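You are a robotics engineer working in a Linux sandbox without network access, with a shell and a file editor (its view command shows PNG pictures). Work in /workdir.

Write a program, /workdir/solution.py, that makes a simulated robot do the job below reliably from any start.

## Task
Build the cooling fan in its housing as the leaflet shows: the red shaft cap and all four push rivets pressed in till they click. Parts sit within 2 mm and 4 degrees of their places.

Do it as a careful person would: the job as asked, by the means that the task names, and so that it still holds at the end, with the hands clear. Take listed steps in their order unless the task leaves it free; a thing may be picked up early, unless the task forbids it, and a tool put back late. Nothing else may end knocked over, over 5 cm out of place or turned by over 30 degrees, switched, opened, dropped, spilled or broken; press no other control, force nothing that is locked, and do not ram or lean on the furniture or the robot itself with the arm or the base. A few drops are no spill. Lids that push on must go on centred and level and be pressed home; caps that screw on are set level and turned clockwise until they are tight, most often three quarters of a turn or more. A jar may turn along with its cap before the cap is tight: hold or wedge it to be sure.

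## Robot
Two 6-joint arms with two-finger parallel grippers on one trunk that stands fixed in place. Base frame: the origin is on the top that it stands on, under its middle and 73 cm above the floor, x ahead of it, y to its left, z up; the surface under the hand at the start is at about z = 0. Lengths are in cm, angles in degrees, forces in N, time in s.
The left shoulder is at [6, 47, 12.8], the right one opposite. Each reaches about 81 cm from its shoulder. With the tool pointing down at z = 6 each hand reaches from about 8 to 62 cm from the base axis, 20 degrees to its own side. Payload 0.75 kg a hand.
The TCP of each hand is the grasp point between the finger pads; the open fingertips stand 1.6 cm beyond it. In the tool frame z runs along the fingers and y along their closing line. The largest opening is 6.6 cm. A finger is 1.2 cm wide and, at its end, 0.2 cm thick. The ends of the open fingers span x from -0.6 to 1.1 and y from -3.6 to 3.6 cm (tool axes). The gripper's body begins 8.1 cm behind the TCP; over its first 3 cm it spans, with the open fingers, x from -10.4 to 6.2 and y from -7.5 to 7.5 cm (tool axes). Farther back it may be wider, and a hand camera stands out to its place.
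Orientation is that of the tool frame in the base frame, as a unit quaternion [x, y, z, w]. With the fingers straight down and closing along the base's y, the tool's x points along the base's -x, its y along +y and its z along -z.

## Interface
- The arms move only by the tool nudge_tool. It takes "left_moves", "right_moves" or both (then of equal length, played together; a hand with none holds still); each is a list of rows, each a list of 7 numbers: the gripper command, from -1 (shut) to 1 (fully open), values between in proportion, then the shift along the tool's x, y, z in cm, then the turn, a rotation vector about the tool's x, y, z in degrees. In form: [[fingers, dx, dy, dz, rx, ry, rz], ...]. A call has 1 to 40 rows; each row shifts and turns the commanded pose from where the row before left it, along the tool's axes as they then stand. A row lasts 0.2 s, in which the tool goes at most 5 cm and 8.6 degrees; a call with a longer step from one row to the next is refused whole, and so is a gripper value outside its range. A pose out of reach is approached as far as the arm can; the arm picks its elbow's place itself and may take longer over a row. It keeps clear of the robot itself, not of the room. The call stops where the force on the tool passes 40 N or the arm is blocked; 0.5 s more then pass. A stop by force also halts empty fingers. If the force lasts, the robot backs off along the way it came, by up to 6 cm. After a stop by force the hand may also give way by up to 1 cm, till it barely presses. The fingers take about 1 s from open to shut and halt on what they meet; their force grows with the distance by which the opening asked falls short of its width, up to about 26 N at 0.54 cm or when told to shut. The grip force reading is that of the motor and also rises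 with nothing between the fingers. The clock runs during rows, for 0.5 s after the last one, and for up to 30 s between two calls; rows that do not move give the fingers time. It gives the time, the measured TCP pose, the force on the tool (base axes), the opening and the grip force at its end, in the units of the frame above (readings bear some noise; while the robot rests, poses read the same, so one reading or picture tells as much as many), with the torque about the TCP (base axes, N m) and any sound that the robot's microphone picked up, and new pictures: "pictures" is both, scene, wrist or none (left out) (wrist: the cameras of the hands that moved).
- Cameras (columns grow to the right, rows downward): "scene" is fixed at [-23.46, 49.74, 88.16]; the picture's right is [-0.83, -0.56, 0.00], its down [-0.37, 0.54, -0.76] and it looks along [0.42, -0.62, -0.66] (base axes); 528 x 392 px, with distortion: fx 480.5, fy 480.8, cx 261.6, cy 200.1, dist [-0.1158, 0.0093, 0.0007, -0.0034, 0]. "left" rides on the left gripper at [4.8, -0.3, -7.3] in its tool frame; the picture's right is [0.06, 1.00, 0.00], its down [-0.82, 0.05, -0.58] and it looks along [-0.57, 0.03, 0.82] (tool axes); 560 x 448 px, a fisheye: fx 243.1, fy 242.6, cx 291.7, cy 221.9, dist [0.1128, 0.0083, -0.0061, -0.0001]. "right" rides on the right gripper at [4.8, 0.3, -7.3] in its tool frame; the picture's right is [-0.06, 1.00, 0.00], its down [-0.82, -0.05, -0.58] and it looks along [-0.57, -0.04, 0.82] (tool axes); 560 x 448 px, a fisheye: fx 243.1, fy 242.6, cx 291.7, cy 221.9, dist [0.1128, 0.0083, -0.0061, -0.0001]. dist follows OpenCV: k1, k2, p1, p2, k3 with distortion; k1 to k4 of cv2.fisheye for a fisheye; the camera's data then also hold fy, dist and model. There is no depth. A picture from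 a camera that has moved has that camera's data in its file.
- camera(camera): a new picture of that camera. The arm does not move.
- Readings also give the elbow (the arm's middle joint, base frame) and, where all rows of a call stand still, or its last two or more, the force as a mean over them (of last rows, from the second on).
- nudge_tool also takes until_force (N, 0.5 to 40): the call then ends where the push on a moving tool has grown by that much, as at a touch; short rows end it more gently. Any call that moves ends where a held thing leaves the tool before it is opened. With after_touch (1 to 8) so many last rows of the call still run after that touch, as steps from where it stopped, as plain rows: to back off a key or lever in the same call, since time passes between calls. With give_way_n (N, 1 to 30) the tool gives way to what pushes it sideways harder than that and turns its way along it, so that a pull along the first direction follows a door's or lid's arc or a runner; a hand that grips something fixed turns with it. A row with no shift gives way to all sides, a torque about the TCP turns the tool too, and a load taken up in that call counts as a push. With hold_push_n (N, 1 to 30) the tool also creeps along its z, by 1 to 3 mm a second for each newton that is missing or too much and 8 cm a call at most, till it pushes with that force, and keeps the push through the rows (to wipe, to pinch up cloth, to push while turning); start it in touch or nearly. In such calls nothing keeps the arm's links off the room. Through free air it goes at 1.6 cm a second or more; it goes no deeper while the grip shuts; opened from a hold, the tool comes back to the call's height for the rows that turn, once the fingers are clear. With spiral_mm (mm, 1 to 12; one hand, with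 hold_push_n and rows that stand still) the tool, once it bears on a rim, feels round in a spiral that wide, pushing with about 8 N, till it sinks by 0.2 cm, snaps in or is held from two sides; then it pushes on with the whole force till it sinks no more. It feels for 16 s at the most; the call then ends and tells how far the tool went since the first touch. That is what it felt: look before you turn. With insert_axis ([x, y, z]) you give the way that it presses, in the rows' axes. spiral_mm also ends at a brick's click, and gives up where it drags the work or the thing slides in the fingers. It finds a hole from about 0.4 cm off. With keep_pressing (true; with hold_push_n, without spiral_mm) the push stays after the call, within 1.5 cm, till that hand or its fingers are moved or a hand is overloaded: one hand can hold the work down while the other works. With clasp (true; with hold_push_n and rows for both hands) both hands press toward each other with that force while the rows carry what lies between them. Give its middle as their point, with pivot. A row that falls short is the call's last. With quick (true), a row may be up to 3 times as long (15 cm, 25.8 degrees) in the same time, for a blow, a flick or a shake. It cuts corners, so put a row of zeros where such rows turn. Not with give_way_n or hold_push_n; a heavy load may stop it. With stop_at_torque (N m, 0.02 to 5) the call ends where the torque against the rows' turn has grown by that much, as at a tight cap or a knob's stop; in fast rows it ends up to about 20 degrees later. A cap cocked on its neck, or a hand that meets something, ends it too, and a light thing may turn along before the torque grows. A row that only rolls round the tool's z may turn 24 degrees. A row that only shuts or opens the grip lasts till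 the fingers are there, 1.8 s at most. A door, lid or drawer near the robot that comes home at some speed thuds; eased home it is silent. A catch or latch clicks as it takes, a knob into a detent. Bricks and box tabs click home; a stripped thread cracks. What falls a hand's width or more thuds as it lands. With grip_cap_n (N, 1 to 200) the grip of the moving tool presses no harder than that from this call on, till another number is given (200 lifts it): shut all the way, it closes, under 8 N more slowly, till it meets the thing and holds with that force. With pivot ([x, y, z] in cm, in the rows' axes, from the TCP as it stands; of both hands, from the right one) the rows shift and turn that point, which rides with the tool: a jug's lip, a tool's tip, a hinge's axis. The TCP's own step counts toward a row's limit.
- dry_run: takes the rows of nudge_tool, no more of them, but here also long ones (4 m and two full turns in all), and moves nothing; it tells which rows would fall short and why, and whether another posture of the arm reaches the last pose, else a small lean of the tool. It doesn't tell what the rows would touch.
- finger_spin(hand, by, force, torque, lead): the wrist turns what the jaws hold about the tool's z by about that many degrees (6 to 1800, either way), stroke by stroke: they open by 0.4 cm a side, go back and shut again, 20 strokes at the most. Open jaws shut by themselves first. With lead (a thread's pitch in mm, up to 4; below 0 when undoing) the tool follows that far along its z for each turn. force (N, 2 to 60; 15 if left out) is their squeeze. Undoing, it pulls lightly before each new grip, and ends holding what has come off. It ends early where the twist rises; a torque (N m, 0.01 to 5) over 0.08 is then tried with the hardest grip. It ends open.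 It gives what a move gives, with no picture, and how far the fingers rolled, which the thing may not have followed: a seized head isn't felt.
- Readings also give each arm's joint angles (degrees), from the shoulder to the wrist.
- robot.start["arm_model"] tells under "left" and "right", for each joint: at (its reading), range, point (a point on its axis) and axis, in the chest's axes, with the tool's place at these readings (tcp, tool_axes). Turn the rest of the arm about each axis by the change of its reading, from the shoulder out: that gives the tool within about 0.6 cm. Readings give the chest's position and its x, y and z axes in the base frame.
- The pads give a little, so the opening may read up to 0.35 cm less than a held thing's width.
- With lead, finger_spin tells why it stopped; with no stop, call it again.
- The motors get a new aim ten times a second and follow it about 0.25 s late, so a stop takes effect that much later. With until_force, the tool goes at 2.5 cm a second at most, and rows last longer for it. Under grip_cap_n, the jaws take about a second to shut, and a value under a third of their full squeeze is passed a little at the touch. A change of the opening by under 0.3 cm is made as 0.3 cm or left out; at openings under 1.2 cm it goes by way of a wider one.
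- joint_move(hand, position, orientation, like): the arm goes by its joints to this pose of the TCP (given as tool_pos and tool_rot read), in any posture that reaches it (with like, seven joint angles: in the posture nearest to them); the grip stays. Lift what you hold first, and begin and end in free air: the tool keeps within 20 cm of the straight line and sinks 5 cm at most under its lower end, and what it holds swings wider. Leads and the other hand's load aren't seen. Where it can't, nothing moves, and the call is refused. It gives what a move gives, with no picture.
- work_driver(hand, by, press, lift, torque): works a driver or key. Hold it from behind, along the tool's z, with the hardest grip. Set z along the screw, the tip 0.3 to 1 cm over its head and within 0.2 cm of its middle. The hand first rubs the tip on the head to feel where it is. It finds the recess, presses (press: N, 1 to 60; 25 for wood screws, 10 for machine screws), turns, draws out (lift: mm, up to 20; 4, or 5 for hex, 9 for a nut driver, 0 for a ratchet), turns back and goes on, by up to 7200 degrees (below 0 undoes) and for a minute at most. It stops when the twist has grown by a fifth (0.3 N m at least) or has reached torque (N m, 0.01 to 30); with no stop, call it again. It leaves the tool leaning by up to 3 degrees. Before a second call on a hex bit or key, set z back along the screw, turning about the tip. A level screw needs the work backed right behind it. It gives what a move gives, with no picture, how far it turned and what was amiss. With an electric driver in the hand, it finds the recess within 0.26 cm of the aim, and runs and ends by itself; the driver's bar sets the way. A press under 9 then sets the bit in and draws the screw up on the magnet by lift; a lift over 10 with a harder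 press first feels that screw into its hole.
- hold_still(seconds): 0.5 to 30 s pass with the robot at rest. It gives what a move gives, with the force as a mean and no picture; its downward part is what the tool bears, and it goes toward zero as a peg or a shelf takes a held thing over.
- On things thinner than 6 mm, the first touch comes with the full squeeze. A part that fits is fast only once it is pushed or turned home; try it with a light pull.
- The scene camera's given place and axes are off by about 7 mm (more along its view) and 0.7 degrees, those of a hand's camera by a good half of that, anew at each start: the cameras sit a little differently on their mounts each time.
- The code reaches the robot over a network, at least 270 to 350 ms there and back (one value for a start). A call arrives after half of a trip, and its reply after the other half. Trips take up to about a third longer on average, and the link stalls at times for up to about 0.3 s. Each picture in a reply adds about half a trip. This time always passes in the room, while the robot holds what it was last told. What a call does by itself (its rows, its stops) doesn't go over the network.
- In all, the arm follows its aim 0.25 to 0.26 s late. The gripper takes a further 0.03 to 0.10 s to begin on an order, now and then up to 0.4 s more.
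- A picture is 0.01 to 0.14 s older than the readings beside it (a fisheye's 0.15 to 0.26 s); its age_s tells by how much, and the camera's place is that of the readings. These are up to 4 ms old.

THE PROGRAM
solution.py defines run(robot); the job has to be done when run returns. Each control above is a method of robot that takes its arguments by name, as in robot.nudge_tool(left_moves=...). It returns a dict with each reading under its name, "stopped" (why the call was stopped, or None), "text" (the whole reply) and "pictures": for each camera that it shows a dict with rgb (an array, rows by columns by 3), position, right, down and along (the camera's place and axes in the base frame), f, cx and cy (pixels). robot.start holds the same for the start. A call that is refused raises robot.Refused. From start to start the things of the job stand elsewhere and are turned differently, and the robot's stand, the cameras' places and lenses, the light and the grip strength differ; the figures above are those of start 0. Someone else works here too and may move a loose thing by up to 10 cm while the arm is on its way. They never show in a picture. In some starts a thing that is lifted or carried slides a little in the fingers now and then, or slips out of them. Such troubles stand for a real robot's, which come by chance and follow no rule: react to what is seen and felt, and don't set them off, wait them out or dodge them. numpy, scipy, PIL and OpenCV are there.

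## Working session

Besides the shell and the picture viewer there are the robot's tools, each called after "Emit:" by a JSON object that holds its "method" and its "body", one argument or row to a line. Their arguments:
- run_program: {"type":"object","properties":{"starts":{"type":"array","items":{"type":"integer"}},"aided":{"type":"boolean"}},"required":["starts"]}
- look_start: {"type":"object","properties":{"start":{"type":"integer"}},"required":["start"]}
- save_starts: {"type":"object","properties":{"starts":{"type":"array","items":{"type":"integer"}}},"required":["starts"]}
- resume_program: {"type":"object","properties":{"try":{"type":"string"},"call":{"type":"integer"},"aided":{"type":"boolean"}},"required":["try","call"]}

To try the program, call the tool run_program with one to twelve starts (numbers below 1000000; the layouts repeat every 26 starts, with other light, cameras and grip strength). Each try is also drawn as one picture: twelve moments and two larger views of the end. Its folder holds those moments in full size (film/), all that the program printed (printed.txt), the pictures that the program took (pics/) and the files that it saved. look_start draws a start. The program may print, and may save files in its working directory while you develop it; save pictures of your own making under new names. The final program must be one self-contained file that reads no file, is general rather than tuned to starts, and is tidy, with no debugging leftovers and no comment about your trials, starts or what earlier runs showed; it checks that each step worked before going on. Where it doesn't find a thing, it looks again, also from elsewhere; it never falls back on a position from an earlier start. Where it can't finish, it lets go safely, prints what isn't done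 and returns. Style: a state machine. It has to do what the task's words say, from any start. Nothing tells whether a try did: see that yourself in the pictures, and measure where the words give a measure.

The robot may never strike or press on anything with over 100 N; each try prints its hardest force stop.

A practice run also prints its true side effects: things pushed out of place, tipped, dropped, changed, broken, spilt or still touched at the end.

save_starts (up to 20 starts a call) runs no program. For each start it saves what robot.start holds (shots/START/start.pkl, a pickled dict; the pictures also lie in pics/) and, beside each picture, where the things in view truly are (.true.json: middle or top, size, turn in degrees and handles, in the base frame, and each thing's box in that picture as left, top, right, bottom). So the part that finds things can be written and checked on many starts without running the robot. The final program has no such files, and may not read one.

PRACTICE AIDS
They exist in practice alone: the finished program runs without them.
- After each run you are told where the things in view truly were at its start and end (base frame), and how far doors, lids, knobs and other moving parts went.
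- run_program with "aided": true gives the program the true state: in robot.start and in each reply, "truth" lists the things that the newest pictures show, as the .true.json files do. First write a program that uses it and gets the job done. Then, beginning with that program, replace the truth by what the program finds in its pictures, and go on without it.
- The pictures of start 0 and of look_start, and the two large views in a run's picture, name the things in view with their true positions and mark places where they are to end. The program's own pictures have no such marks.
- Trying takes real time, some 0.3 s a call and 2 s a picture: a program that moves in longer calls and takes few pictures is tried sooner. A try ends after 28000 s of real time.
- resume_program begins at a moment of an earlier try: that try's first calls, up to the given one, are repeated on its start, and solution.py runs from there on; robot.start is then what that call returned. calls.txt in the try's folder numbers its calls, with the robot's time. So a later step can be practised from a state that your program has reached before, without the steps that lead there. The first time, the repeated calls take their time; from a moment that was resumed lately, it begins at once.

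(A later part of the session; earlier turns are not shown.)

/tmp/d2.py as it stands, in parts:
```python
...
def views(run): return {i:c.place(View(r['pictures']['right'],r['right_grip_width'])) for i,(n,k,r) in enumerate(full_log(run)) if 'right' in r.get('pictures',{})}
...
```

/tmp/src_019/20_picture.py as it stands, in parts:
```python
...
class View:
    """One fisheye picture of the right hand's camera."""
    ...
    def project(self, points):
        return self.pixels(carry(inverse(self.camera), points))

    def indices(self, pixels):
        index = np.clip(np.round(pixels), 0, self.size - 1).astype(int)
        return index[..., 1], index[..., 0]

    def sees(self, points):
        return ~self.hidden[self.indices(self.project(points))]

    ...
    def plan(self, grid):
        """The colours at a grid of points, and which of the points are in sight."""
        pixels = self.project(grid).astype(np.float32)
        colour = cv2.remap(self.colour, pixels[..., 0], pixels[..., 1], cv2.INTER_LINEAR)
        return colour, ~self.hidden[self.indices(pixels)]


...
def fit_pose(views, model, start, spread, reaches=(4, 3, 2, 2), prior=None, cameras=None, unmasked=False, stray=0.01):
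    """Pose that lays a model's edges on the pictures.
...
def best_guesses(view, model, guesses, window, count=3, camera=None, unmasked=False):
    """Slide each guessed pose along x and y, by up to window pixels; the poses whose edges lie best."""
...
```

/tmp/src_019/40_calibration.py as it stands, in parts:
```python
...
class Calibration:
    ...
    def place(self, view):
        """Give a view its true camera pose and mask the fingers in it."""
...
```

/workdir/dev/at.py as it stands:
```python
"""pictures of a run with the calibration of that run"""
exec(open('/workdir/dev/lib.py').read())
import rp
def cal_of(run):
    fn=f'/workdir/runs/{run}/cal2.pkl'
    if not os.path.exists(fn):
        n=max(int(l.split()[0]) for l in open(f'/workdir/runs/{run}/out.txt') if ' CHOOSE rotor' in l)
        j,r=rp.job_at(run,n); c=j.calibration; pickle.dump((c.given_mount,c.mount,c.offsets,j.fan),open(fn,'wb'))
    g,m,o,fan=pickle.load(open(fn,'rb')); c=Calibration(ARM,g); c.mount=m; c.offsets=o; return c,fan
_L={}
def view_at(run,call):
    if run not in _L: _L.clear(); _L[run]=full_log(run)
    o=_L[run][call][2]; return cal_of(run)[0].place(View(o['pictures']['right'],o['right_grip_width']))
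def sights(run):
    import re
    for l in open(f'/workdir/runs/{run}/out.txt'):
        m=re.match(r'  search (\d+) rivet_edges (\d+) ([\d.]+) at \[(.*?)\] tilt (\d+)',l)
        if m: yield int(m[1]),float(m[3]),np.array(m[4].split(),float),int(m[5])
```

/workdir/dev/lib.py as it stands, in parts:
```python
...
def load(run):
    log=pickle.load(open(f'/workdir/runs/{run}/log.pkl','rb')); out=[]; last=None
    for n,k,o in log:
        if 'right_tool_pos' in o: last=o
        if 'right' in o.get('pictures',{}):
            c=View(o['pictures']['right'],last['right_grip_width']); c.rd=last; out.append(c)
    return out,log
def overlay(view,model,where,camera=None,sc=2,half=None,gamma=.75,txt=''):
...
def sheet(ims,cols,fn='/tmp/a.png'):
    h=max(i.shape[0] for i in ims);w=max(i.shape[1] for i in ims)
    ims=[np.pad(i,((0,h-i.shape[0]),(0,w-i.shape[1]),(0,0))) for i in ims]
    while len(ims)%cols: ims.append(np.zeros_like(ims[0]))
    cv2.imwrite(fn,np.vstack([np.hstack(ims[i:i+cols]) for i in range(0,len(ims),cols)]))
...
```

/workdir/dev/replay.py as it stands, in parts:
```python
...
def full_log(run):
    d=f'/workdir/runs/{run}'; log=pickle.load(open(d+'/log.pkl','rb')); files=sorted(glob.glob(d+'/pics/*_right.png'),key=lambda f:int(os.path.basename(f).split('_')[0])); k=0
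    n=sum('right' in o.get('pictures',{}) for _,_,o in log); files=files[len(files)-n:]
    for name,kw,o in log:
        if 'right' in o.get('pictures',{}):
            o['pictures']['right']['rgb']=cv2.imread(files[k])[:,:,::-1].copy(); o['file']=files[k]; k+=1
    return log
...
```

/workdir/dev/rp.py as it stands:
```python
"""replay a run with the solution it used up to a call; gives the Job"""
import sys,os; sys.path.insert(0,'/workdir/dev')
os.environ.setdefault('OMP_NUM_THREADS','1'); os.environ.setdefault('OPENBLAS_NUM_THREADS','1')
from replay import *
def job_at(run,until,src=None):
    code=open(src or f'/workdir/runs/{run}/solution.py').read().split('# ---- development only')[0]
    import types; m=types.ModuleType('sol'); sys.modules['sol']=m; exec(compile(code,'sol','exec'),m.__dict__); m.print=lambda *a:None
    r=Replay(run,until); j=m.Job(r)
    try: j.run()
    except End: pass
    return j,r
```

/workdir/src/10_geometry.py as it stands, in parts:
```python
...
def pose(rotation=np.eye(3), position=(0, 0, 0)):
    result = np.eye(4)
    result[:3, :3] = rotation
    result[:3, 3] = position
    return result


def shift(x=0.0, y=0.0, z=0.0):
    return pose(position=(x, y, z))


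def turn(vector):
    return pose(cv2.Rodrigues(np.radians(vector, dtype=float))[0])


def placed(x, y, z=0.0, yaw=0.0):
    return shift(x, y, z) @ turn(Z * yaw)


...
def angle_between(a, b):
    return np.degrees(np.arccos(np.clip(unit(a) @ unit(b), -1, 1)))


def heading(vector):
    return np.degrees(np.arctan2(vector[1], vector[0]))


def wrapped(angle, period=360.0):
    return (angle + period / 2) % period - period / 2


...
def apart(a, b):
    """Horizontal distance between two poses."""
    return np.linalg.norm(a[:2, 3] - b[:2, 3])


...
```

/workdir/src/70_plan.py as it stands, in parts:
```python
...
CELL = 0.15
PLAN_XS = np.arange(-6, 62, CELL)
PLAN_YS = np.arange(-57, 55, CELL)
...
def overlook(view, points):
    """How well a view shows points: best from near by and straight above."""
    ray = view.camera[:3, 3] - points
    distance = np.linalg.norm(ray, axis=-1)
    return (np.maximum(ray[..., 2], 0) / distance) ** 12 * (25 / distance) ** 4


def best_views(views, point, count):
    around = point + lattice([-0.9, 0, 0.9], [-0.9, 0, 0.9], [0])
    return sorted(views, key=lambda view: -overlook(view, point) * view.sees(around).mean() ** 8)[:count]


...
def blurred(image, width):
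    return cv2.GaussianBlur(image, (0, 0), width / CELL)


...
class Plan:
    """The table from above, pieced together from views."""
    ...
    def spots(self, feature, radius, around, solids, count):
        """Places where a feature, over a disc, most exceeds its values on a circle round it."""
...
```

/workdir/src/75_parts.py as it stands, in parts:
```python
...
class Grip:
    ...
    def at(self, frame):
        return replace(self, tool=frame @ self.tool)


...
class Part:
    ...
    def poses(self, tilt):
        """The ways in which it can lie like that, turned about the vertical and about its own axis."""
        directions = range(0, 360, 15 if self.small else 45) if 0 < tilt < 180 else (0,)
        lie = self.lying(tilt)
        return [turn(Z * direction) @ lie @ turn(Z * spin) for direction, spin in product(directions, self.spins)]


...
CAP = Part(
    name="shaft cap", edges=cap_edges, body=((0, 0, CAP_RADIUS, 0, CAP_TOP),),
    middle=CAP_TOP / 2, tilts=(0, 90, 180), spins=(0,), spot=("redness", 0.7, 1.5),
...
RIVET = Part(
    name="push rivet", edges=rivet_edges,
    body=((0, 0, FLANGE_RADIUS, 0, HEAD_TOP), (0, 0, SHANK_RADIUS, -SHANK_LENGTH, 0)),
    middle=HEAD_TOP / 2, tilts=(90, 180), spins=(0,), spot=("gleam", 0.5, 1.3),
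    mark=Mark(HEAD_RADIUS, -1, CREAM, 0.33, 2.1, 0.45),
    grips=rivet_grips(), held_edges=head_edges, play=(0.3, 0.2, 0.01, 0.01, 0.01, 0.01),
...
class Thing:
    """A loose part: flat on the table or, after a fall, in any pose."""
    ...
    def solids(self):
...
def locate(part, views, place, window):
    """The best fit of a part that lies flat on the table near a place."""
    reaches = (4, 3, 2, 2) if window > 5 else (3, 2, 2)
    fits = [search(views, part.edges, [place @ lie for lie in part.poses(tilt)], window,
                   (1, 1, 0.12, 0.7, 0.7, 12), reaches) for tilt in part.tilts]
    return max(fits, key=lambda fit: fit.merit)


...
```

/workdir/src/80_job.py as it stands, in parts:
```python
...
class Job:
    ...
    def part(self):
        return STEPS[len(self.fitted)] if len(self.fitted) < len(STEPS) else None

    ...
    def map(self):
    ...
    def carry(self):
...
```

```bash
cd /workdir; grep -n "found push\|boards" runs/021_start*/out.txt | cut -c1-330; cat src/60_room.py
```

```text
runs/021_start33/out.txt:21:  found push rivet ['43.0 -27.8 -108/90 0.95', '10.9 -26.1 8/90 0.91', '10.1 -30.5 10/90 0.90', '32.4 4.0 152/90 0.85', '-6.7 0.2 -145/90 0.69', '24.1 -42.1 118/90 0.60', '-5.4 5.9 79/90 0.59']
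runs/021_start33/out.txt:22:  boards ['52.2 -18.0', '52.7 35.2'] boxes ['61.0 -52.8 4.1 0.9', '29.4 37.9 7.8 11.3', '29.4 37.9 6.8 10.3', '29.2 15.1 6.2 10.5', '29.2 15.1 5.2 9.5', '18.5 -8.7 1.9 9.1']
runs/021_start34/out.txt:21:  found push rivet ['25.0 -22.8 -31/90 0.95', '22.9 -5.8 -33/90 0.93', '17.9 -34.9 117/90 0.86', '22.8 -1.3 19/90 0.82', '-2.9 5.0 -82/90 0.67', '-6.5 -0.0 133/90 0.67', '20.3 5.4 -179/90 0.58', '-5.6 5.6 -76/90 0.57']
runs/021_start34/out.txt:22:  boards ['53.9 -23.2', '53.3 34.9'] boxes ['30.1 37.6 11.1 7.8', '30.1 37.6 10.1 6.8', '29.5 14.8 10.2 6.3', '29.5 14.8 9.2 5.3', '18.8 -8.9 9.1 1.8']
runs/021_start35/out.txt:21:  found push rivet ['37.6 -14.4 126/90 0.94', '42.3 -11.2 -80/90 0.93', '17.0 -20.0 22/90 0.92', '32.1 -20.9 -126/90 0.74', '-2.8 5.0 -83/90 0.64', '45.2 -26.0 170/90 0.57', '47.7 3.1 23/90 0.57', '-6.1 -0.0 -17/90 0.56']
runs/021_start35/out.txt:22:  boards ['57.8 -26.8', '58.4 35.0'] boxes ['34.5 31.6 10.5 23.2', '34.5 31.6 9.5 22.2', '23.8 -9.2 2.0 9.3']
runs/021_start36/out.txt:21:  found push rivet ['30.7 -17.7 -52/90 0.95', '20.3 -2.5 148/90 0.92', '11.6 1.5 -43/90 0.90', '21.5 -27.9 137/90 0.83', '-4.0 5.5 70/90 0.64', '-5.4 -39.3 -31/90 0.59']
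runs/021_start36/out.txt:22:  boards ['55.1 -27.5', '59.4 34.2'] boxes ['40.7 53.8 1.0 5.1', '34.9 27.8 10.4 20.3', '34.9 27.8 9.4 19.3', '24.6 -9.2 9.1 1.9', '-5.3 6.6 3.3 0.6']
runs/021_start38/out.txt:21:  found push rivet ['35.3 -26.8 -13/90 0.83', '14.1 -26.6 168/90 0.83', '9.8 -11.3 -39/90 0.79', '62.4 -49.7 150/90 0.78', '40.1 11.9 65/90 0.75', '-8.7 0.5 21/90 0.73', '35.4 14.7 70/90 0.72', '-6.3 5.7 -57/90 0.65', '26.9 0.8 103/90 0.63', '40.9 15.8 -159/90 0.57', '22.8 9.1 -165/90 0.56']
runs/021_start38/out.txt:22:  boards ['54.8 34.0', '54.3 -22.6'] boxes ['59.0 10.6 1.4 2.9', '32.6 9.5 2.0 8.5', '31.4 37.0 11.1 7.8', '31.4 37.0 10.1 6.8', '27.2 17.8 3.0 6.7', '27.2 17.8 2.0 5.7', '19.5 -9.5 9.0 1.7']
runs/021_start41/out.txt:27:  found push rivet ['22.7 -21.0 -23/90 0.93', '18.1 5.4 133/90 0.82', '-1.4 4.9 81/90 0.76', '23.7 -6.0 79/90 0.75', '-5.4 2.9 -132/90 0.61']
runs/021_start41/out.txt:28:  boards ['53.1 35.2', '53.7 -22.8'] boxes ['35.2 10.8 2.1 4.7', '29.8 40.9 13.9 7.8', '29.8 40.9 12.9 6.8', '25.8 15.1 6.3 6.8', '25.8 15.1 5.3 5.8', '18.7 -8.8 1.9 9.0', '-4.6 5.9 2.7 1.3']
runs/021_start41/out.txt:320:  found push rivet ['13.9 -55.0 33/90 0.72', '-0.7 5.9 98/90 0.62', '7.1 -28.5 -154/90 0.60']
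runs/021_start41/out.txt:321:  boards ['53.1 35.2', '53.7 -22.8'] boxes ['29.9 37.2 7.9 11.6', '29.9 37.2 6.9 10.6', '29.6 14.9 6.4 10.5', '29.6 14.9 5.4 9.5', '18.8 -8.7 1.9 9.1']
runs/021_start43/out.txt:21:  found push rivet ['31.8 -27.4 103/90 0.77', '18.4 -1.5 -127/90 0.76', '12.0 1.8 5/90 0.74', '28.9 4.6 37/90 0.69', '-4.3 5.2 -75/90 0.57', '45.4 -11.3 -105/90 0.56', '-6.7 6.7 -164/90 0.55']
runs/021_start43/out.txt:22:  boards ['58.9 -24.5', '59.0 35.2'] boxes ['35.0 28.6 10.4 20.2', '35.0 28.6 9.4 19.2', '24.4 -8.9 9.1 2.0', '9.4 46.1 4.1 9.4', '9.4 46.1 3.1 8.4']
runs/021_start44/out.txt:21:  found push rivet ['32.7 -35.2 179/90 0.92', '13.0 -5.7 -94/90 0.78', '-3.1 4.9 -81/90 0.74', '17.4 4.8 127/90 0.74', '12.6 0.1 137/90 0.72', '-5.9 -0.2 176/90 0.67', '-5.8 5.4 99/90 0.59', '9.8 -34.8 -100/90 0.58']
runs/021_start44/out.txt:22:  boards ['49.5 -31.6', '52.7 35.2'] boxes ['29.5 38.0 7.9 11.2', '29.5 38.0 6.9 10.2', '29.5 15.1 6.6 10.5', '29.5 15.1 5.6 9.5', '18.8 -8.8 9.1 1.9']
runs/021_start46/out.txt:21:  found push rivet ['18.2 -24.0 34/90 0.89', '24.0 -31.1 5/90 0.88', '25.0 -26.8 -155/90 0.82', '11.9 -16.8 -164/90 0.82', '-6.2 0.0 135/90 0.71', '-3.9 5.9 56/90 0.56', '22.8 -6.6 -72/90 0.56']
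runs/021_start46/out.txt:22:  boards ['53.5 -21.2', '52.8 35.5'] boxes ['59.4 -53.9 3.0 2.4', '29.5 37.5 10.8 7.8', '29.5 37.5 9.8 6.8', '29.2 15.1 6.4 10.6', '29.2 15.1 5.3 9.6', '18.3 -8.6 9.0 2.0']
runs/021_start47/out.txt:21:  found push rivet ['26.0 -15.0 -12/90 0.98', '13.8 -34.3 91/90 0.81', '11.2 0.3 35/90 0.78', '24.3 1.7 75/90 0.78']
runs/021_start47/out.txt:22:  boards ['53.1 35.2', '51.6 -23.1'] boxes ['29.9 37.8 11.2 7.8', '29.9 37.8 10.2 6.8', '29.5 15.1 10.5 6.3', '29.5 15.1 9.5 5.3', '18.6 -8.7 1.8 9.1']
runs/021_start49/out.txt:21:  found push rivet ['26.0 -20.4 -25/90 0.90', '24.8 -15.7 3/90 0.88', '43.2 -24.0 88/90 0.86', '12.8 -9.4 27/90 0.82', '-5.3 -0.2 5/90 0.66', '-5.0 4.1 27/90 0.59', '36.8 3.1 -170/90 0.57']
runs/021_start49/out.txt:22:  boards ['54.6 -22.1', '54.5 34.0'] boxes ['35.6 53.8 1.0 5.1', '31.5 37.3 11.2 7.8', '31.5 37.3 10.2 6.8', '30.9 14.6 6.6 10.4', '30.9 14.6 5.6 9.4', '19.6 -9.1 9.1 1.8']
runs/021_start51/out.txt:23:  found push rivet ['25.7 -13.1 -13/90 0.89', '37.7 -11.3 -173/90 0.89', '33.3 -29.1 143/90 0.83', '13.3 -14.0 30/90 0.76', '31.1 7.5 -177/180 0.70', '-5.1 4.6 1/90 0.67', '61.9 -56.6 147/90 0.61', '-3.0 5.7 0/90 0.61', '38.9 4.1 -15/90 0.60', '-7.1 -33.9 -163/90 0.57', '25.4 4.0 163/90 0.56']
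runs/021_start51/out.txt:24:  boards ['53.4 35.2', '52.2 -19.6'] boxes ['59.5 -52.9 4.0 2.4', '34.1 53.8 1.0 4.9', '30.2 37.6 11.1 7.8', '30.2 37.6 10.1 6.8', '29.8 15.1 10.5 6.6', '29.8 15.1 9.5 5.6', '19.0 -8.7 9.2 1.9']


# ---------------------------------------------------------------------------
# Keeping clear of things, and choosing poses that the arm can take
# ---------------------------------------------------------------------------

JOINT_LOW = np.array([-20.0, -60.0, 36.0, -165.0, 18.0, -168.0])
JOINT_HIGH = np.array([76.0, 66.0, 165.0, 165.0, 120.0, 168.0])
SIDE_ROOM = 10.5                            # the arm keeps within this much to the right of its shoulder


class Solid:
    """A prism that reaches down from its top; its plan is a rectangle with rounded corners, and maybe a bore."""

    def __init__(self, where, half_x, half_y, top, rounding=0.0, bore=None):
        self.where = where
        self.to_local = inverse(where)
        self.core = np.array([half_x, half_y]) - rounding
        self.top = top
        self.rounding = rounding
        self.bore = bore

    def corners(self):
        half_x, half_y = self.core + self.rounding
        return carry(self.where, lattice([-half_x, half_x], [-half_y, half_y], [0, self.top]))

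    def distance(self, points):
        local = carry(self.to_local, points)
        x, y, up = np.abs(local[..., 0]) - self.core[0], np.abs(local[..., 1]) - self.core[1], local[..., 2] - self.top
        aside = np.hypot(np.maximum(x, 0), np.maximum(y, 0)) + np.minimum(np.maximum(x, y), 0) - self.rounding
        if self.bore is not None:
            aside = np.maximum(aside, self.bore - np.hypot(local[..., 0], local[..., 1]))
        return np.hypot(np.maximum(aside, 0), np.maximum(up, 0)) + np.minimum(np.maximum(aside, up), 0)

    def blocks(self, eyes, points):
        """Whether it hides the points from the eyes."""
        start = carry(self.to_local, points)
        ray, half = carry(self.to_local, eyes) - start + 1e-9, self.core + 0.7 * self.rounding
        low, high = (np.r_[-half, -100] - start) / ray, (np.r_[half, self.top] - start) / ray
        enter, leave = np.minimum(low, high).max(-1), np.maximum(low, high).min(-1)
        hidden = np.maximum(enter, 0) < np.minimum(leave, 1)
        if self.bore is not None:
            hidden &= (enter > 0) | (np.linalg.norm((start + ray * leave[..., None])[..., :2], axis=-1) > self.bore)
        return hidden


def post(where, radius, top):
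    return Solid(where, radius, radius, top, radius)


CLUTTER = Solid(np.eye(4), 500, 500, 3.2)   # stands for loose things that may have been moved


def lattice(xs, ys, zs):
    return np.stack(np.meshgrid(xs, ys, zs), -1).reshape(-1, 3)


def hand_points(opening):
    """Points on the outside of the fingers, the gripper's body and the wrist, in the tool frame."""
    fingers = [lattice([TIP[0] - TIP_HALF_WIDTH - 0.352 * back, TIP[0], TIP[0] + TIP_HALF_WIDTH + 0.2 * back],
                       np.array([-1, 1]) * (opening / 2 + TIP_THICKNESS + 0.443 * back), [TIP[2] - back])
               for back in (0, 0.6, 1.3, 2.2, 3.3, 4.6, 6.2, 8.0)]
    return np.vstack([*fingers, lattice([-3.5, 3.0], np.linspace(-7.5, 7.5, 7), [-8.1, -11]),
                      lattice([6.2], [-2, 0, 2], [-8.1, -11]), lattice([-7, -10.4], [-2.5, 0, 2.5], [-9.4, -13]),
                      lattice([-3.5, 3.5], [-3.5, 3.5], [-15, -19, -23])])


def clearance(tools, opening, solids, load=None):
    """Room, beyond a margin that grows toward the wrist, between the hand at each pose and the solids."""
    points = hand_points(opening)
    margins = np.minimum(0.1 + 0.09 * (TIP[2] - points[:, 2]), 1.2)
    if load is not None:
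        points, margins = np.vstack([points, load]), np.r_[margins, np.zeros(len(load))]
    placed_points = points @ np.swapaxes(tools[:, :3, :3], 1, 2) + tools[:, None, :3, 3]
    return np.min([(solid.distance(placed_points) - margins).min(1) for solid in solids], axis=0)


def elbow_room(joints):
    """How far the upper arm, when it leans back, stays inside the room at the side."""
    swing, lean = np.radians(joints[..., 0]), np.radians(joints[..., 1])
    return SIDE_ROOM + UPPER_ARM[2] * np.sin(lean) * np.sin(swing) - 3 * np.abs(np.sin(swing)) - 4 * np.cos(swing)


def leeway(joints):
    """How far each joint, and the elbow, is inside its limits; negative out of reach."""
    inside = np.minimum(joints - JOINT_LOW, JOINT_HIGH - joints)
    return np.nan_to_num(np.concatenate([inside, elbow_room(joints)[..., None]], -1), nan=-99)


def strain(joints):
    """Cost of postures, rising toward the limits and the stretched arm and wrist; infinite beyond them."""
    inside = leeway(joints)
    cost = (np.maximum(1 - inside / [3, 8, 25, 20, 22, 25, 2], 0) ** 2).sum(-1) + 0.2 * (joints[..., 5] / 180) ** 2
    return np.where(inside.min(-1) < 0, np.inf, cost)


def awkwardness(calibration, tools, opening, solids, wanted, load=None):
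    """Cost of tool poses: the arm's strain, and how far they fall short of the room wanted."""
    cost = strain(calibration.joints(tools))
    possible = np.isfinite(cost)
    if possible.any():
        room = clearance(tools[possible], opening, solids, load)
        cost[possible] += np.where(room < -0.25, np.inf, 4 * np.maximum(1 - room / wanted, 0) ** 3)
    return cost


def raised(calibration, joints, level, pull):
    """The posture with the fingertips at least at a level, drawn toward the middle of the arm's reach."""
    tool = calibration.tool(joints)
    rise = max(level - carry(tool, TIP)[2], 0)
    outward = (carry(tool, -WRIST_TO_TCP * Z) - calibration.arm.shoulder) * [1, 1, 0]
    drawn = unit(outward) * np.clip(36 - np.linalg.norm(outward), -pull * rise, pull * rise)
    return calibration.joints(shift(*drawn + Z * rise) @ tool)


def routes(calibration, start, end, opening, solids, load=None):
    """Paths of joint readings, lowest first, that keep clear of the solids but for their two ends."""
    for level, pull in ((0, 0), (6, 0), (9, 0), (9, 0.8), (12, 0), (12, 0.8), (16, 0.8), (21, 0.8), (26, 0.8)):
        corners = np.array([start, raised(calibration, start, level, pull), raised(calibration, end, level, pull), end])
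        if leeway(corners[1:3]).min() < min(leeway(start).min() - 1, -4):
            continue
        path = np.vstack([np.linspace(a, b, int(np.abs(b - a).max() / 2) + 2) for a, b in zip(corners, corners[1:])])
        tools = np.array([calibration.tool(joints) for joints in path])
        room = clearance(tools, opening, solids, load)
        needed = [room[k] - 0.15 + 0.25 * np.linalg.norm(tools[:, :3, 3] - tools[k, :3, 3], axis=1) for k in (0, -1)]
        elbow = elbow_room(path)
        if (room >= np.minimum(np.min(needed, axis=0), 1.5)).all() and elbow.min() >= min(elbow[0], 0) - 0.3:
            yield corners[np.r_[False, np.abs(np.diff(corners, axis=0)).max(1) > 1e-6] | [False, False, False, True]]
```

```bash
cd /workdir; cat > dev/maps.py <<'EOF'
"""the state at the first MAP of a run"""
exec(open('/workdir/dev/at.py').read())
class FakeRobot:
    Refused=Exception
    def __init__(s,start): s.start=start
def map_case(run):
    c,fan=cal_of(run); log=full_log(run)
    lines=open(f'/workdir/runs/{run}/out.txt').read().split('\n')
    n=min(int(l.split()[0]) for l in lines if ' MAP ' in l); s=max(int(l.split()[0]) for l in lines if ' SURVEY ' in l and int(l.split()[0])<n)
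    j=Job(FakeRobot(log[0][2])); j.calibration=j.hand.calibration=c; j.fan=fan
    j.views=[View(o['pictures']['right'],o['right_grip_width']) for _,_,o in log[s+1:n+1] if 'right' in o.get('pictures',{})]
    T={}
    for _,_,o in log[:n+1]:
        for t in o.get('truth') or []: T[(t['name'],tuple(t['centre']))]=t
    h=[t for t in T.values() if t['name']=='fan housing'][-1]
    d=wrapped(heading(fan[:3,0])-h['yaw'],90); toCal=shift(*fan[:3,3])@turn(Z*d)@shift(-h['centre'][0],-h['centre'][1],0)
    j.true=[(t['name'],carry(toCal,t['centre'])) for t in T.values()]
    return j
RUNS=[d.split('/')[-2] for d in sorted(glob.glob('/workdir/runs/0[12][0189]_*/log.pkl')) if d.split('/')[-2][:3] in ('018','019','020','021')]
EOF
cat > /tmp/m1.py <<'EOF'
exec(open('/workdir/dev/maps.py').read())
import re
out=[]
for run in RUNS[int(sys.argv[1])::2]:
    try: j=map_case(run)
    except Exception as e: print(run,'ERR',repr(e)); continue
    plans=[]; f0=Job.find_loose
    def fl(s,part,plan,views): plans.append(plan); return f0(s,part,plan,views)
    Job.find_loose=fl; j.map(); Job.find_loose=f0; plan=plans[-1]
    for t in j.loose:
        if t.part.small:
            p=t.place[:2,3]; d=min([np.linalg.norm(q[:2]-p) for n,q in j.true if n.endswith(t.part.name)]+[99])
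            r,c=np.round((p-[PLAN_XS[0],PLAN_YS[0]])/CELL).astype(int)
            pad=lambda a:np.pad(a,((40,40),(40,40))+((0,0),)*(a.ndim-2),mode='edge')[r:r+81,c:c+81].copy() if r>=0 and c>=0 else None
            out.append(dict(run=run,part=t.part.name,p=p,share=t.share,d=d,tilt=t.tilt,dark=pad(plan.darkness),blue=pad(plan.blueness),seen=pad(plan.seen),gleam=pad(plan.gleam)))
    print(run,'missed',[(n[-5:],q[:2].round()) for n,q in j.true if n.endswith(('push rivet','shaft cap')) and not any(np.linalg.norm(t.place[:2,3]-q[:2])<2 for t in j.loose)],flush=True)
pickle.dump(out,open(f'/tmp/m1_{sys.argv[1]}.pkl','wb'))
EOF
(timeout 560 python /tmp/m1.py 0 > /tmp/m1_0.txt 2>&1 &  timeout 560 python /tmp/m1.py 1 > /tmp/m1_1.txt 2>&1; wait); cat /tmp/m1_?.txt
```

```text
018_start1 missed []
018_start22 missed []
018_start40 missed []
018_start45 ERR ValueError('max() iterable argument is empty')
019_start0 ERR KeyError('right')
019_start2 ERR KeyError('right')
019_start5 ERR KeyError('right')
020_start0 missed []
020_start2 missed []
DIVERGED at 86 joint_move nudge_tool
020_start5 missed []
021_start33 missed []
021_start35 missed []
021_start41 missed [('rivet', array([  7., -29.]))]
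021_start44 missed []
021_start47 missed []
021_start51 missed []
018_start11 missed []
018_start24 missed []
018_start42 missed []
018_start6 ERR ValueError('max() iterable argument is empty')
019_start13 ERR KeyError('right')
019_start3 ERR KeyError('right')
DIVERGED at 89 joint_move nudge_tool
019_start9 missed []
020_start13 missed []
020_start3 missed []
020_start9 missed []
021_start34 missed []
021_start36 missed []
021_start43 missed []
021_start46 missed []
021_start49 missed []
```

```bash
cd /workdir; cat > /tmp/m2.py <<'EOF'
exec(open('/workdir/dev/lib.py').read())
D=pickle.load(open('/tmp/m1_0.pkl','rb'))+pickle.load(open('/tmp/m1_1.pkl','rb'))
D=[d for d in D if d['part']=='push rivet']
R=np.hypot(*(np.indices((81,81))-40))*CELL
rows=[]
for d in D:
    if d['dark'] is None: print('off',d['p'],d['share']); continue
    m=(R>1.3)&(R<2.2); s=d['seen'][m]
    a=d['dark'][m][s]
    rows.append((d['d']<2,d['share'],np.median(a),np.percentile(a,75),a.std(),s.mean(),*d['p'],d['run'],d['tilt']))
T=np.array([r[1:6] for r in rows if r[0]]); print('true',len(T)); print(np.percentile(T,[0,2,10,50,90,98,100],axis=0))
for r in sorted(rows,key=lambda r:-r[1]):
    if not r[0] and r[1]>.6: print('%.2f med %.2f p75 %.2f sd %.2f seen %.2f at %.0f %.0f %s %d'%r[1:])
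EOF
python /tmp/m2.py
```

```text
off [-6.53  5.21] 0.6714285714285714Traceback (most recent call last):
  File "/tmp/m2.py", line 8, in <module>
    m=(R>1.3)&(R<2.2); s=d['seen'][m]
                         ~~~~~~~~~^^^
IndexError: boolean index did not match indexed array along axis 0; size of axis is 77 but size of corresponding boolean axis is 81
```

```bash
cd /workdir; sed -i "s/if d\['dark'\] is None: print('off',d\['p'\],d\['share'\]); continue/if d['dark'] is None or d['dark'].shape!=(81,81): print('off',d['p'].round(),round(d['share'],2),end='; '); continue/" /tmp/m2.py; python /tmp/m2.py
```

```text
off [-7.  5.] 0.67; off [ 62. -56.] 0.58; off [-7. -0.] 0.79; off [-8.  1.] 0.61; off [-7.  0.] 0.69; off [-6. -0.] 0.56; off [ -7. -34.] 0.57; off [-7.  0.] 0.74; off [-6.  1.] 0.69; off [-6. -0.] 0.67; off [-7.  7.] 0.55; off [-6.  0.] 0.71; true 95
[[ 0.67 -0.11 -0.08  0.04  0.95]
 [ 0.71 -0.1  -0.05  0.04  1.  ]
 [ 0.74 -0.07 -0.03  0.05  1.  ]
 [ 0.85 -0.02  0.02  0.07  1.  ]
 [ 0.93  0.08  0.2   0.13  1.  ]
 [ 0.98  0.34  0.6   0.3   1.  ]
 [ 0.98  0.4   0.71  0.31  1.  ]]
0.76 med 1.18 p75 1.35 sd 0.49 seen 1.00 at -1 5 021_start41 90
0.74 med 0.95 p75 1.16 sd 0.39 seen 1.00 at -3 5 021_start44 90
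0.73 med 1.23 p75 1.28 sd 0.12 seen 1.00 at -5 3 018_start22 90
0.73 med 0.90 p75 1.15 sd 0.27 seen 1.00 at -5 -0 018_start24 180
0.73 med 0.32 p75 0.35 sd 0.11 seen 0.78 at 53 -49 018_start11 90
0.72 med 0.68 p75 1.02 sd 0.48 seen 1.00 at -2 6 020_start5 90
0.71 med 0.42 p75 0.52 sd 0.10 seen 1.00 at 61 -55 020_start0 180
0.71 med 0.59 p75 0.99 sd 0.37 seen 0.79 at 22 -9 020_start0 90
0.70 med 0.84 p75 1.07 sd 0.27 seen 1.00 at -6 -0 021_start44 90
0.70 med 0.38 p75 0.54 sd 0.26 seen 0.51 at 31 7 021_start51 180
0.69 med 0.30 p75 1.02 sd 0.52 seen 1.00 at -5 -2 018_start1 90
0.69 med 0.33 p75 0.96 sd 0.47 seen 1.00 at -5 -3 020_start13 90
0.67 med 0.97 p75 1.10 sd 0.23 seen 1.00 at -5 -0 020_start13 90
0.67 med 1.09 p75 1.21 sd 0.18 seen 1.00 at -5 5 021_start51 90
0.67 med 0.91 p75 1.13 sd 0.36 seen 1.00 at -3 5 021_start34 90
0.67 med 1.17 p75 1.28 sd 0.21 seen 1.00 at -5 0 018_start22 90
0.66 med 0.67 p75 1.18 sd 0.50 seen 1.00 at -2 5 018_start11 90
0.66 med 0.94 p75 1.08 sd 0.35 seen 1.00 at -3 5 019_start9 90
0.66 med 0.95 p75 1.08 sd 0.35 seen 1.00 at -3 5 020_start9 90
0.66 med 0.57 p75 0.85 sd 0.38 seen 1.00 at -5 -0 021_start49 90
0.65 med 0.24 p75 1.04 sd 0.50 seen 1.00 at -5 7 018_start22 90
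0.65 med 0.84 p75 0.97 sd 0.18 seen 1.00 at -6 1 018_start1 90
0.65 med 0.91 p75 1.06 sd 0.25 seen 1.00 at -6 -0 019_start9 90
0.65 med -0.14 p75 1.14 sd 0.67 seen 1.00 at 7 24 018_start40 90
0.65 med 1.05 p75 1.16 sd 0.17 seen 1.00 at -5 3 020_start0 90
0.64 med 0.93 p75 1.08 sd 0.34 seen 1.00 at -3 5 021_start35 90
0.64 med 1.02 p75 1.25 sd 0.47 seen 1.00 at -4 6 021_start36 90
0.62 med 0.19 p75 0.39 sd 0.22 seen 0.88 at 48 3 020_start9 90
0.61 med 0.04 p75 0.33 sd 0.31 seen 1.00 at -3 -4 018_start1 90
0.61 med 0.74 p75 1.06 sd 0.43 seen 1.00 at -3 6 020_start0 90
0.61 med 0.02 p75 0.07 sd 0.11 seen 1.00 at 30 1 018_start1 90
0.61 med 1.20 p75 1.26 sd 0.14 seen 1.00 at -5 3 021_start41 90
0.61 med 0.48 p75 0.49 sd 0.03 seen 0.77 at 62 -57 021_start51 90
0.61 med 0.90 p75 1.13 sd 0.44 seen 1.00 at -3 6 021_start51 90
```

```bash
cd /workdir; cat > /tmp/s1.py <<'EOF'
exec(open('/workdir/dev/maps.py').read())
for run in [r for r in RUNS if r[:3] in('018','021') and r not in ('018_start45','018_start6')][int(sys.argv[1])::2]:
    L=[]
    for call,share,p,tilt in sights(run):
        if share>.8: continue
        v=view_at(run,call); pl=placed(*p[:2]+[.3,-.2])
        a=locate(RIVET,[v],pl,16); b=locate(RIVET,[v],Thing(RIVET,a.pose).place*1,5)
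        L.append('%d: %.2f %.2f>%.2f(%.1f,%d)'%(call,share,a.share,b.share,apart(a.pose,b.pose),angle_between(a.pose[:3,2],b.pose[:3,2])))
    print(run,' | '.join(L),flush=True)
EOF
(timeout 560 python /tmp/s1.py 0 > /tmp/m1_0.txt 2>&1 &  timeout 560 python /tmp/s1.py 1 > /tmp/m1_1.txt 2>&1; wait); cat /tmp/m1_?.txt
```

```text
018_start1 
018_start22 
018_start40 
021_start33 348: 0.78 0.79>0.78(0.0,0)
021_start35 
021_start41 335: 0.75 0.75>0.75(0.0,0) | 354: 0.77 0.77>0.77(0.0,0) | 434: 0.62 0.69>0.62(0.0,0)
021_start44 261: 0.66 0.63>0.63(0.0,0) | 323: 0.65 0.65>0.65(0.0,0)
021_start47 329: 0.69 0.69>0.74(0.0,0)
021_start51 337: 0.78 0.80>0.78(0.0,0) | 374: 0.79 0.79>0.79(0.0,0)
018_start11 
018_start24 
018_start42 
021_start34 284: 0.36 0.31>0.30(0.0,0)
021_start36 232: 0.52 0.78>0.50(0.3,57)
021_start43 259: 0.64 0.70>0.71(0.0,0) | 373: 0.64 0.61>0.71(0.0,0)
021_start46 188: 0.60 0.87>0.87(0.0,0)
021_start49 348: 0.80 0.80>0.81(0.0,0)
```

```bash
cd /workdir; cat > /tmp/s2.py <<'EOF'
exec(open('/workdir/dev/maps.py').read())
ims=[]
for run,c in [('021_start36',232),('021_start44',261),('021_start44',323),('021_start43',259),('021_start43',373),('021_start46',188),('021_start41',434),('021_start47',329)]:
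    for call,share,p,tilt in sights(run):
        if call!=c: continue
        v=view_at(run,call); pl=placed(*p[:2]+[.3,-.2])
        gs=best_guesses(v,rivet_edges,[pl@l for l in RIVET.poses(90)],16,8)
        fs=[fit_pose([v],rivet_edges,g,(1,1,.12,.7,.7,12)) for g in gs]
        print(run,c,' '.join('%d:%.2f'%(heading(-f.pose[:3,2]),f.share) for f in fs))
        a=max(fs,key=lambda f:f.merit)
        ims.append(overlay(v,rivet_edges,a.pose,sc=4,half=34,txt='%s %.2f'%(run[-2:],a.share)))
sheet(ims,4)
EOF
python /tmp/s2.py
```

```text
021_start36 232 148:0.78 147:0.45 -151:0.41 19:0.30 -3:0.29 87:0.33 81:0.39 -44:0.38
021_start44 261 -90:0.63 -90:0.62 -153:0.39 -76:0.31 -131:0.33 -159:0.25 69:0.33 90:0.35
021_start44 323 121:0.65 121:0.62 -177:0.38 1:0.42 44:0.42 8:0.38 63:0.34 -15:0.30
021_start43 259 -126:0.70 -128:0.61 123:0.23 166:0.28 -66:0.34 175:0.43 106:0.25 90:0.33
021_start43 373 34:0.59 35:0.61 173:0.43 -154:0.54 -170:0.40 106:0.39 -13:0.46 -119:0.40
021_start46 188 87:0.87 86:0.85 27:0.42 -133:0.31 -104:0.43 -58:0.35 135:0.31 143:0.49
021_start41 434 -153:0.62 138:0.52 -154:0.69 153:0.37 76:0.36 -142:0.48 84:0.41 -29:0.39
021_start47 329 90:0.69 148:0.27 169:0.32 90:0.69 -150:0.33 10:0.36 30:0.37 74:0.31
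```

View /tmp/a.png

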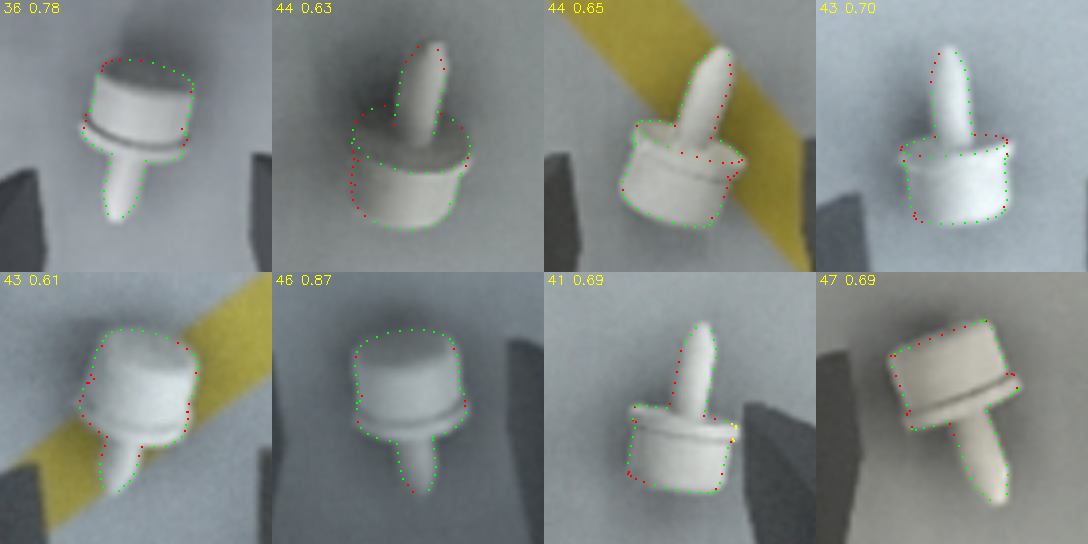

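```bash
cd /workdir; cat > /tmp/s3.py <<'EOF'
exec(open('/workdir/dev/maps.py').read())
j=map_case('021_start41'); views=[j.calibration.place(v) for v in j.views]
p=[q for n,q in j.true if n.endswith('push rivet') and q[0]<9][0]; print(p)
ims=[]
plan=Plan(views,j.shoulder); print([s.round(1) for s in plan.spots(plan.gleam,.5,1.3,j.structure,40) if np.linalg.norm(s-p[:2])<3],[i for i,s in enumerate(plan.spots(plan.gleam,.5,1.3,j.structure,40)) if np.linalg.norm(s-p[:2])<3])
for v in best_views(views,p,4):
    f=locate(RIVET,[v],placed(*p[:2]),8); print(views.index(v),v.camera[:3,3],v.project(p),f.share,f.matched)
    ims.append(overlay(v,rivet_edges,f.pose,sc=4,half=34,txt='%.2f'%f.share))
sheet(ims,4)
EOF
python /tmp/s3.py
```

```text
[  6.53 -28.66   0.7 ]
[] []
1 [ 21.22 -26.16  31.99] [373.82  81.13] 0.5142857142857142 36
0 [ 31.45 -43.    31.86] [421.52   2.74] 0.4 26
12 [41.68 -1.67 20.44] [407.31 339.24] 0.515625 33
2 [ 19.65 -17.06  30.93] [354.17 -78.94] 0.0 0
```

View /tmp/a.png

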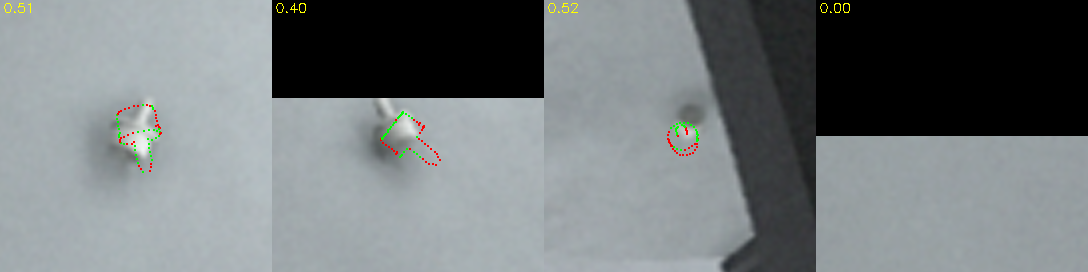

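```bash
cd /workdir; cat > /tmp/s4.py <<'EOF'
exec(open('/workdir/dev/maps.py').read())
j=map_case('021_start41'); views=[j.calibration.place(v) for v in j.views]
p=[q for n,q in j.true if n.endswith('push rivet') and q[0]<9][0]
plan=Plan(views,j.shoulder)
r,c=np.round((p[:2]-[PLAN_XS[0],PLAN_YS[0]])/CELL).astype(int)
print(blurred(plan.gleam,.25)[r-10:r+11,c-10:c+11].max(), plan.seen[r,c])
g=np.clip(plan.gleam*900,0,255).astype(np.uint8); d=np.clip(np.exp(-plan.darkness)*160,0,255).astype(np.uint8)
near=np.zeros(plan.seen.shape)
for v in views: near=np.maximum(near,v.sees(plan.grid)*overlook(v,plan.grid))
n=np.clip(128+40*np.log10(near+1e-9)*2,0,255).astype(np.uint8)
cv2.imwrite('/tmp/a.png',np.hstack([a[::-1,::-1][:,300:] for a in (g,d,n)]))
for v in views[:8]: print(v.camera[:3,3],v.camera[:3,2])
EOF
python /tmp/s4.py; grep -n "true rivet\|def " dev/layouts.py | head
```

```text
0.19649304 True
[ 31.45 -43.    31.86] [ 0.23 -0.   -0.97]
[ 21.22 -26.16  31.99] [ 0.16  0.16 -0.97]
[ 19.65 -17.06  30.93] [ 0.27  0.5  -0.82]
[ 32.93 -27.6   30.93] [ 0.49  0.3  -0.82]
[ 39.03 -44.91  30.89] [ 0.58 -0.   -0.82]
[ 44.85 -34.13  29.59] [ 0.74  0.21 -0.64]
[ 35.53 -18.71  29.06] [ 0.58  0.5  -0.65]
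[23.05 -9.63 29.71] [ 0.35  0.68 -0.64]
2:def layout(s):
10:def boxd(t,p,half=None):
```

View /tmp/a.png

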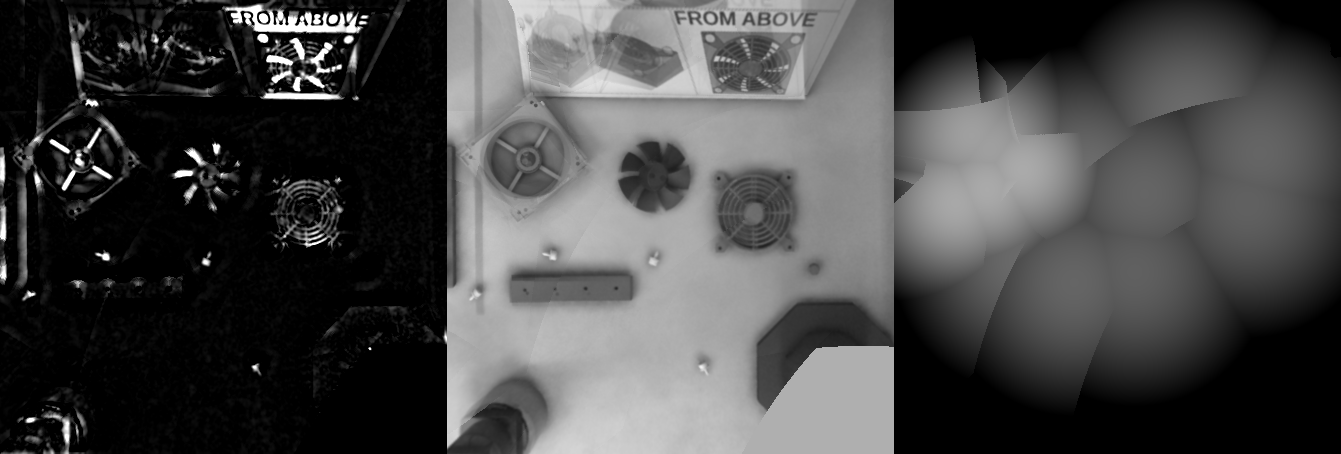

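```bash
cd /workdir; cat > /tmp/m1.py <<'EOF'
exec(open('/workdir/dev/maps.py').read())
out=[]
for run in RUNS[int(sys.argv[1])::2]:
    try: j=map_case(run)
    except Exception as e: continue
    def fl(s,part,plan,views):
        if part is not RIVET: return f0(s,part,plan,views)
        soft=blurred(plan.gleam,.25)
        for k,spot in enumerate(plan.spots(plan.gleam,.5,1.3,s.solids(),14)):
            fits=[locate(part,[v],placed(*spot),5) for v in best_views(views,np.r_[spot,.6],2)]
            f=max(fits,key=lambda f:f.share*min(f.matched,35))
            d=min([np.linalg.norm(q[:2]-spot) for n,q in j.true if n.endswith(part.name)]+[99])
            r,c=np.round((spot-[PLAN_XS[0],PLAN_YS[0]])/CELL).astype(int)
            pad=lambda a:np.pad(a,40,mode='edge')[r:r+81,c:c+81].copy()
            out.append(dict(run=run,k=k,p=spot,share=f.share,matched=f.matched,d=d,score=soft[r,c],dark=pad(plan.darkness),seen=pad(plan.seen),gleam=pad(plan.gleam)))
        return []
    f0=Job.find_loose; Job.find_loose=fl; j.map(); Job.find_loose=f0
pickle.dump(out,open(f'/tmp/m1_{sys.argv[1]}.pkl','wb'))
EOF
(timeout 560 python /tmp/m1.py 0 > /tmp/m1_0.txt 2>&1 &  timeout 560 python /tmp/m1.py 1 > /tmp/m1_1.txt 2>&1; wait); cat /tmp/m1_?.txt
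cat > /tmp/m2.py <<'EOF'
exec(open('/workdir/dev/lib.py').read())
D=pickle.load(open('/tmp/m1_0.pkl','rb'))+pickle.load(open('/tmp/m1_1.pkl','rb'))
R=np.hypot(*(np.indices((81,81))-40))*CELL; m=(R>1.5)&(R<2.0)
for d in D:
    a=d['dark'][m]; d['med']=np.median(a); d['g']=np.percentile(d['gleam'][m],95); d['s']=d['seen'][m].mean()
    d['v']=d['share']-.4*max(d['med']-.2,0)
T=np.array([[d[k] for k in('k','share','matched','score','med','g','s','v')] for d in D if d['d']<2]); print('true',len(T),len({d['run'] for d in D})); print(np.percentile(T,[0,2,10,50,90,98,100],axis=0))
F=[d for d in D if d['d']>=2]
for t in (.4,.45,.5,.55,.6): print(t,sum(d['v']>t and d['matched']>=20 for d in F))
for d in sorted(F,key=lambda d:-d['v'])[:22]: print('%.2f share %.2f score %.2f med %.2f g %.2f seen %.2f at %.0f %.0f %s'%(d['v'],d['share'],d['score'],d['med'],d['g'],d['s'],*d['p'],d['run']))
EOF
python /tmp/m2.py
```

```text
true 97 24
[[ 0.    0.46 31.    0.12 -0.14  0.    0.86  0.46]
 [ 0.    0.66 39.28  0.16 -0.11  0.    1.    0.66]
 [ 0.    0.73 43.6   0.19 -0.08  0.01  1.    0.73]
 [ 2.    0.84 55.    0.26 -0.03  0.02  1.    0.84]
 [ 5.    0.93 65.    0.41  0.1   0.09  1.    0.93]
 [ 6.08  0.98 69.48  0.67  0.34  0.14  1.    0.97]
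 [10.    0.98 81.    0.85  0.41  0.19  1.    0.98]]
0.4 137
0.45 100
0.5 59
0.55 39
0.6 12
1.00 share 1.00 score 0.08 med 0.12 g 0.00 seen 0.72 at 35 -7 021_start46
0.95 share 0.95 score 0.08 med -0.03 g 0.08 seen 0.61 at -6 -37 018_start22
0.89 share 0.89 score 0.18 med -0.10 g 0.07 seen 0.58 at -6 -36 018_start40
0.83 share 0.83 score 0.11 med -0.10 g 0.01 seen 0.43 at 50 -1 020_start13
0.78 share 0.80 score 0.12 med 0.26 g 0.00 seen 0.72 at 45 -7 019_start9
0.76 share 0.76 score 0.09 med -0.10 g 0.01 seen 0.27 at 35 8 019_start9
0.70 share 0.70 score 0.13 med -0.10 g 0.03 seen 0.43 at 45 -5 018_start11
0.70 share 0.70 score 0.13 med 0.02 g 0.07 seen 0.50 at 31 8 021_start51
0.69 share 0.69 score 0.16 med 0.18 g 0.13 seen 1.00 at -5 -3 018_start1
0.69 share 0.69 score 0.10 med 0.10 g 0.10 seen 1.00 at -5 -3 020_start13
0.68 share 0.68 score 0.08 med -0.00 g 0.12 seen 0.65 at 31 8 021_start47
0.65 share 0.69 score 0.11 med 0.29 g 0.08 seen 1.00 at 51 9 020_start3
0.65 share 0.71 score 0.13 med 0.35 g 0.07 seen 1.00 at 60 -54 020_start0
0.64 share 0.71 score 0.12 med 0.36 g 0.02 seen 0.72 at 22 -9 020_start0
0.63 share 0.63 score 0.08 med 0.07 g 0.06 seen 1.00 at 51 7 021_start33
0.63 share 0.70 score 0.11 med 0.39 g 0.06 seen 1.00 at 41 -23 020_start0
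0.62 share 0.62 score 0.11 med 0.05 g 0.05 seen 0.69 at 47 4 020_start9
0.61 share 0.61 score 0.16 med 0.05 g 0.14 seen 1.00 at 31 1 018_start1
0.60 share 0.60 score 0.14 med 0.03 g 0.11 seen 0.98 at 32 6 020_start13
0.59 share 0.59 score 0.12 med 0.03 g 0.12 seen 1.00 at 26 6 018_start40
0.59 share 0.59 score 0.14 med 0.05 g 0.10 seen 1.00 at 21 6 021_start34
0.59 share 0.59 score 0.13 med 0.14 g 0.09 seen 0.54 at 41 5 018_start22
```

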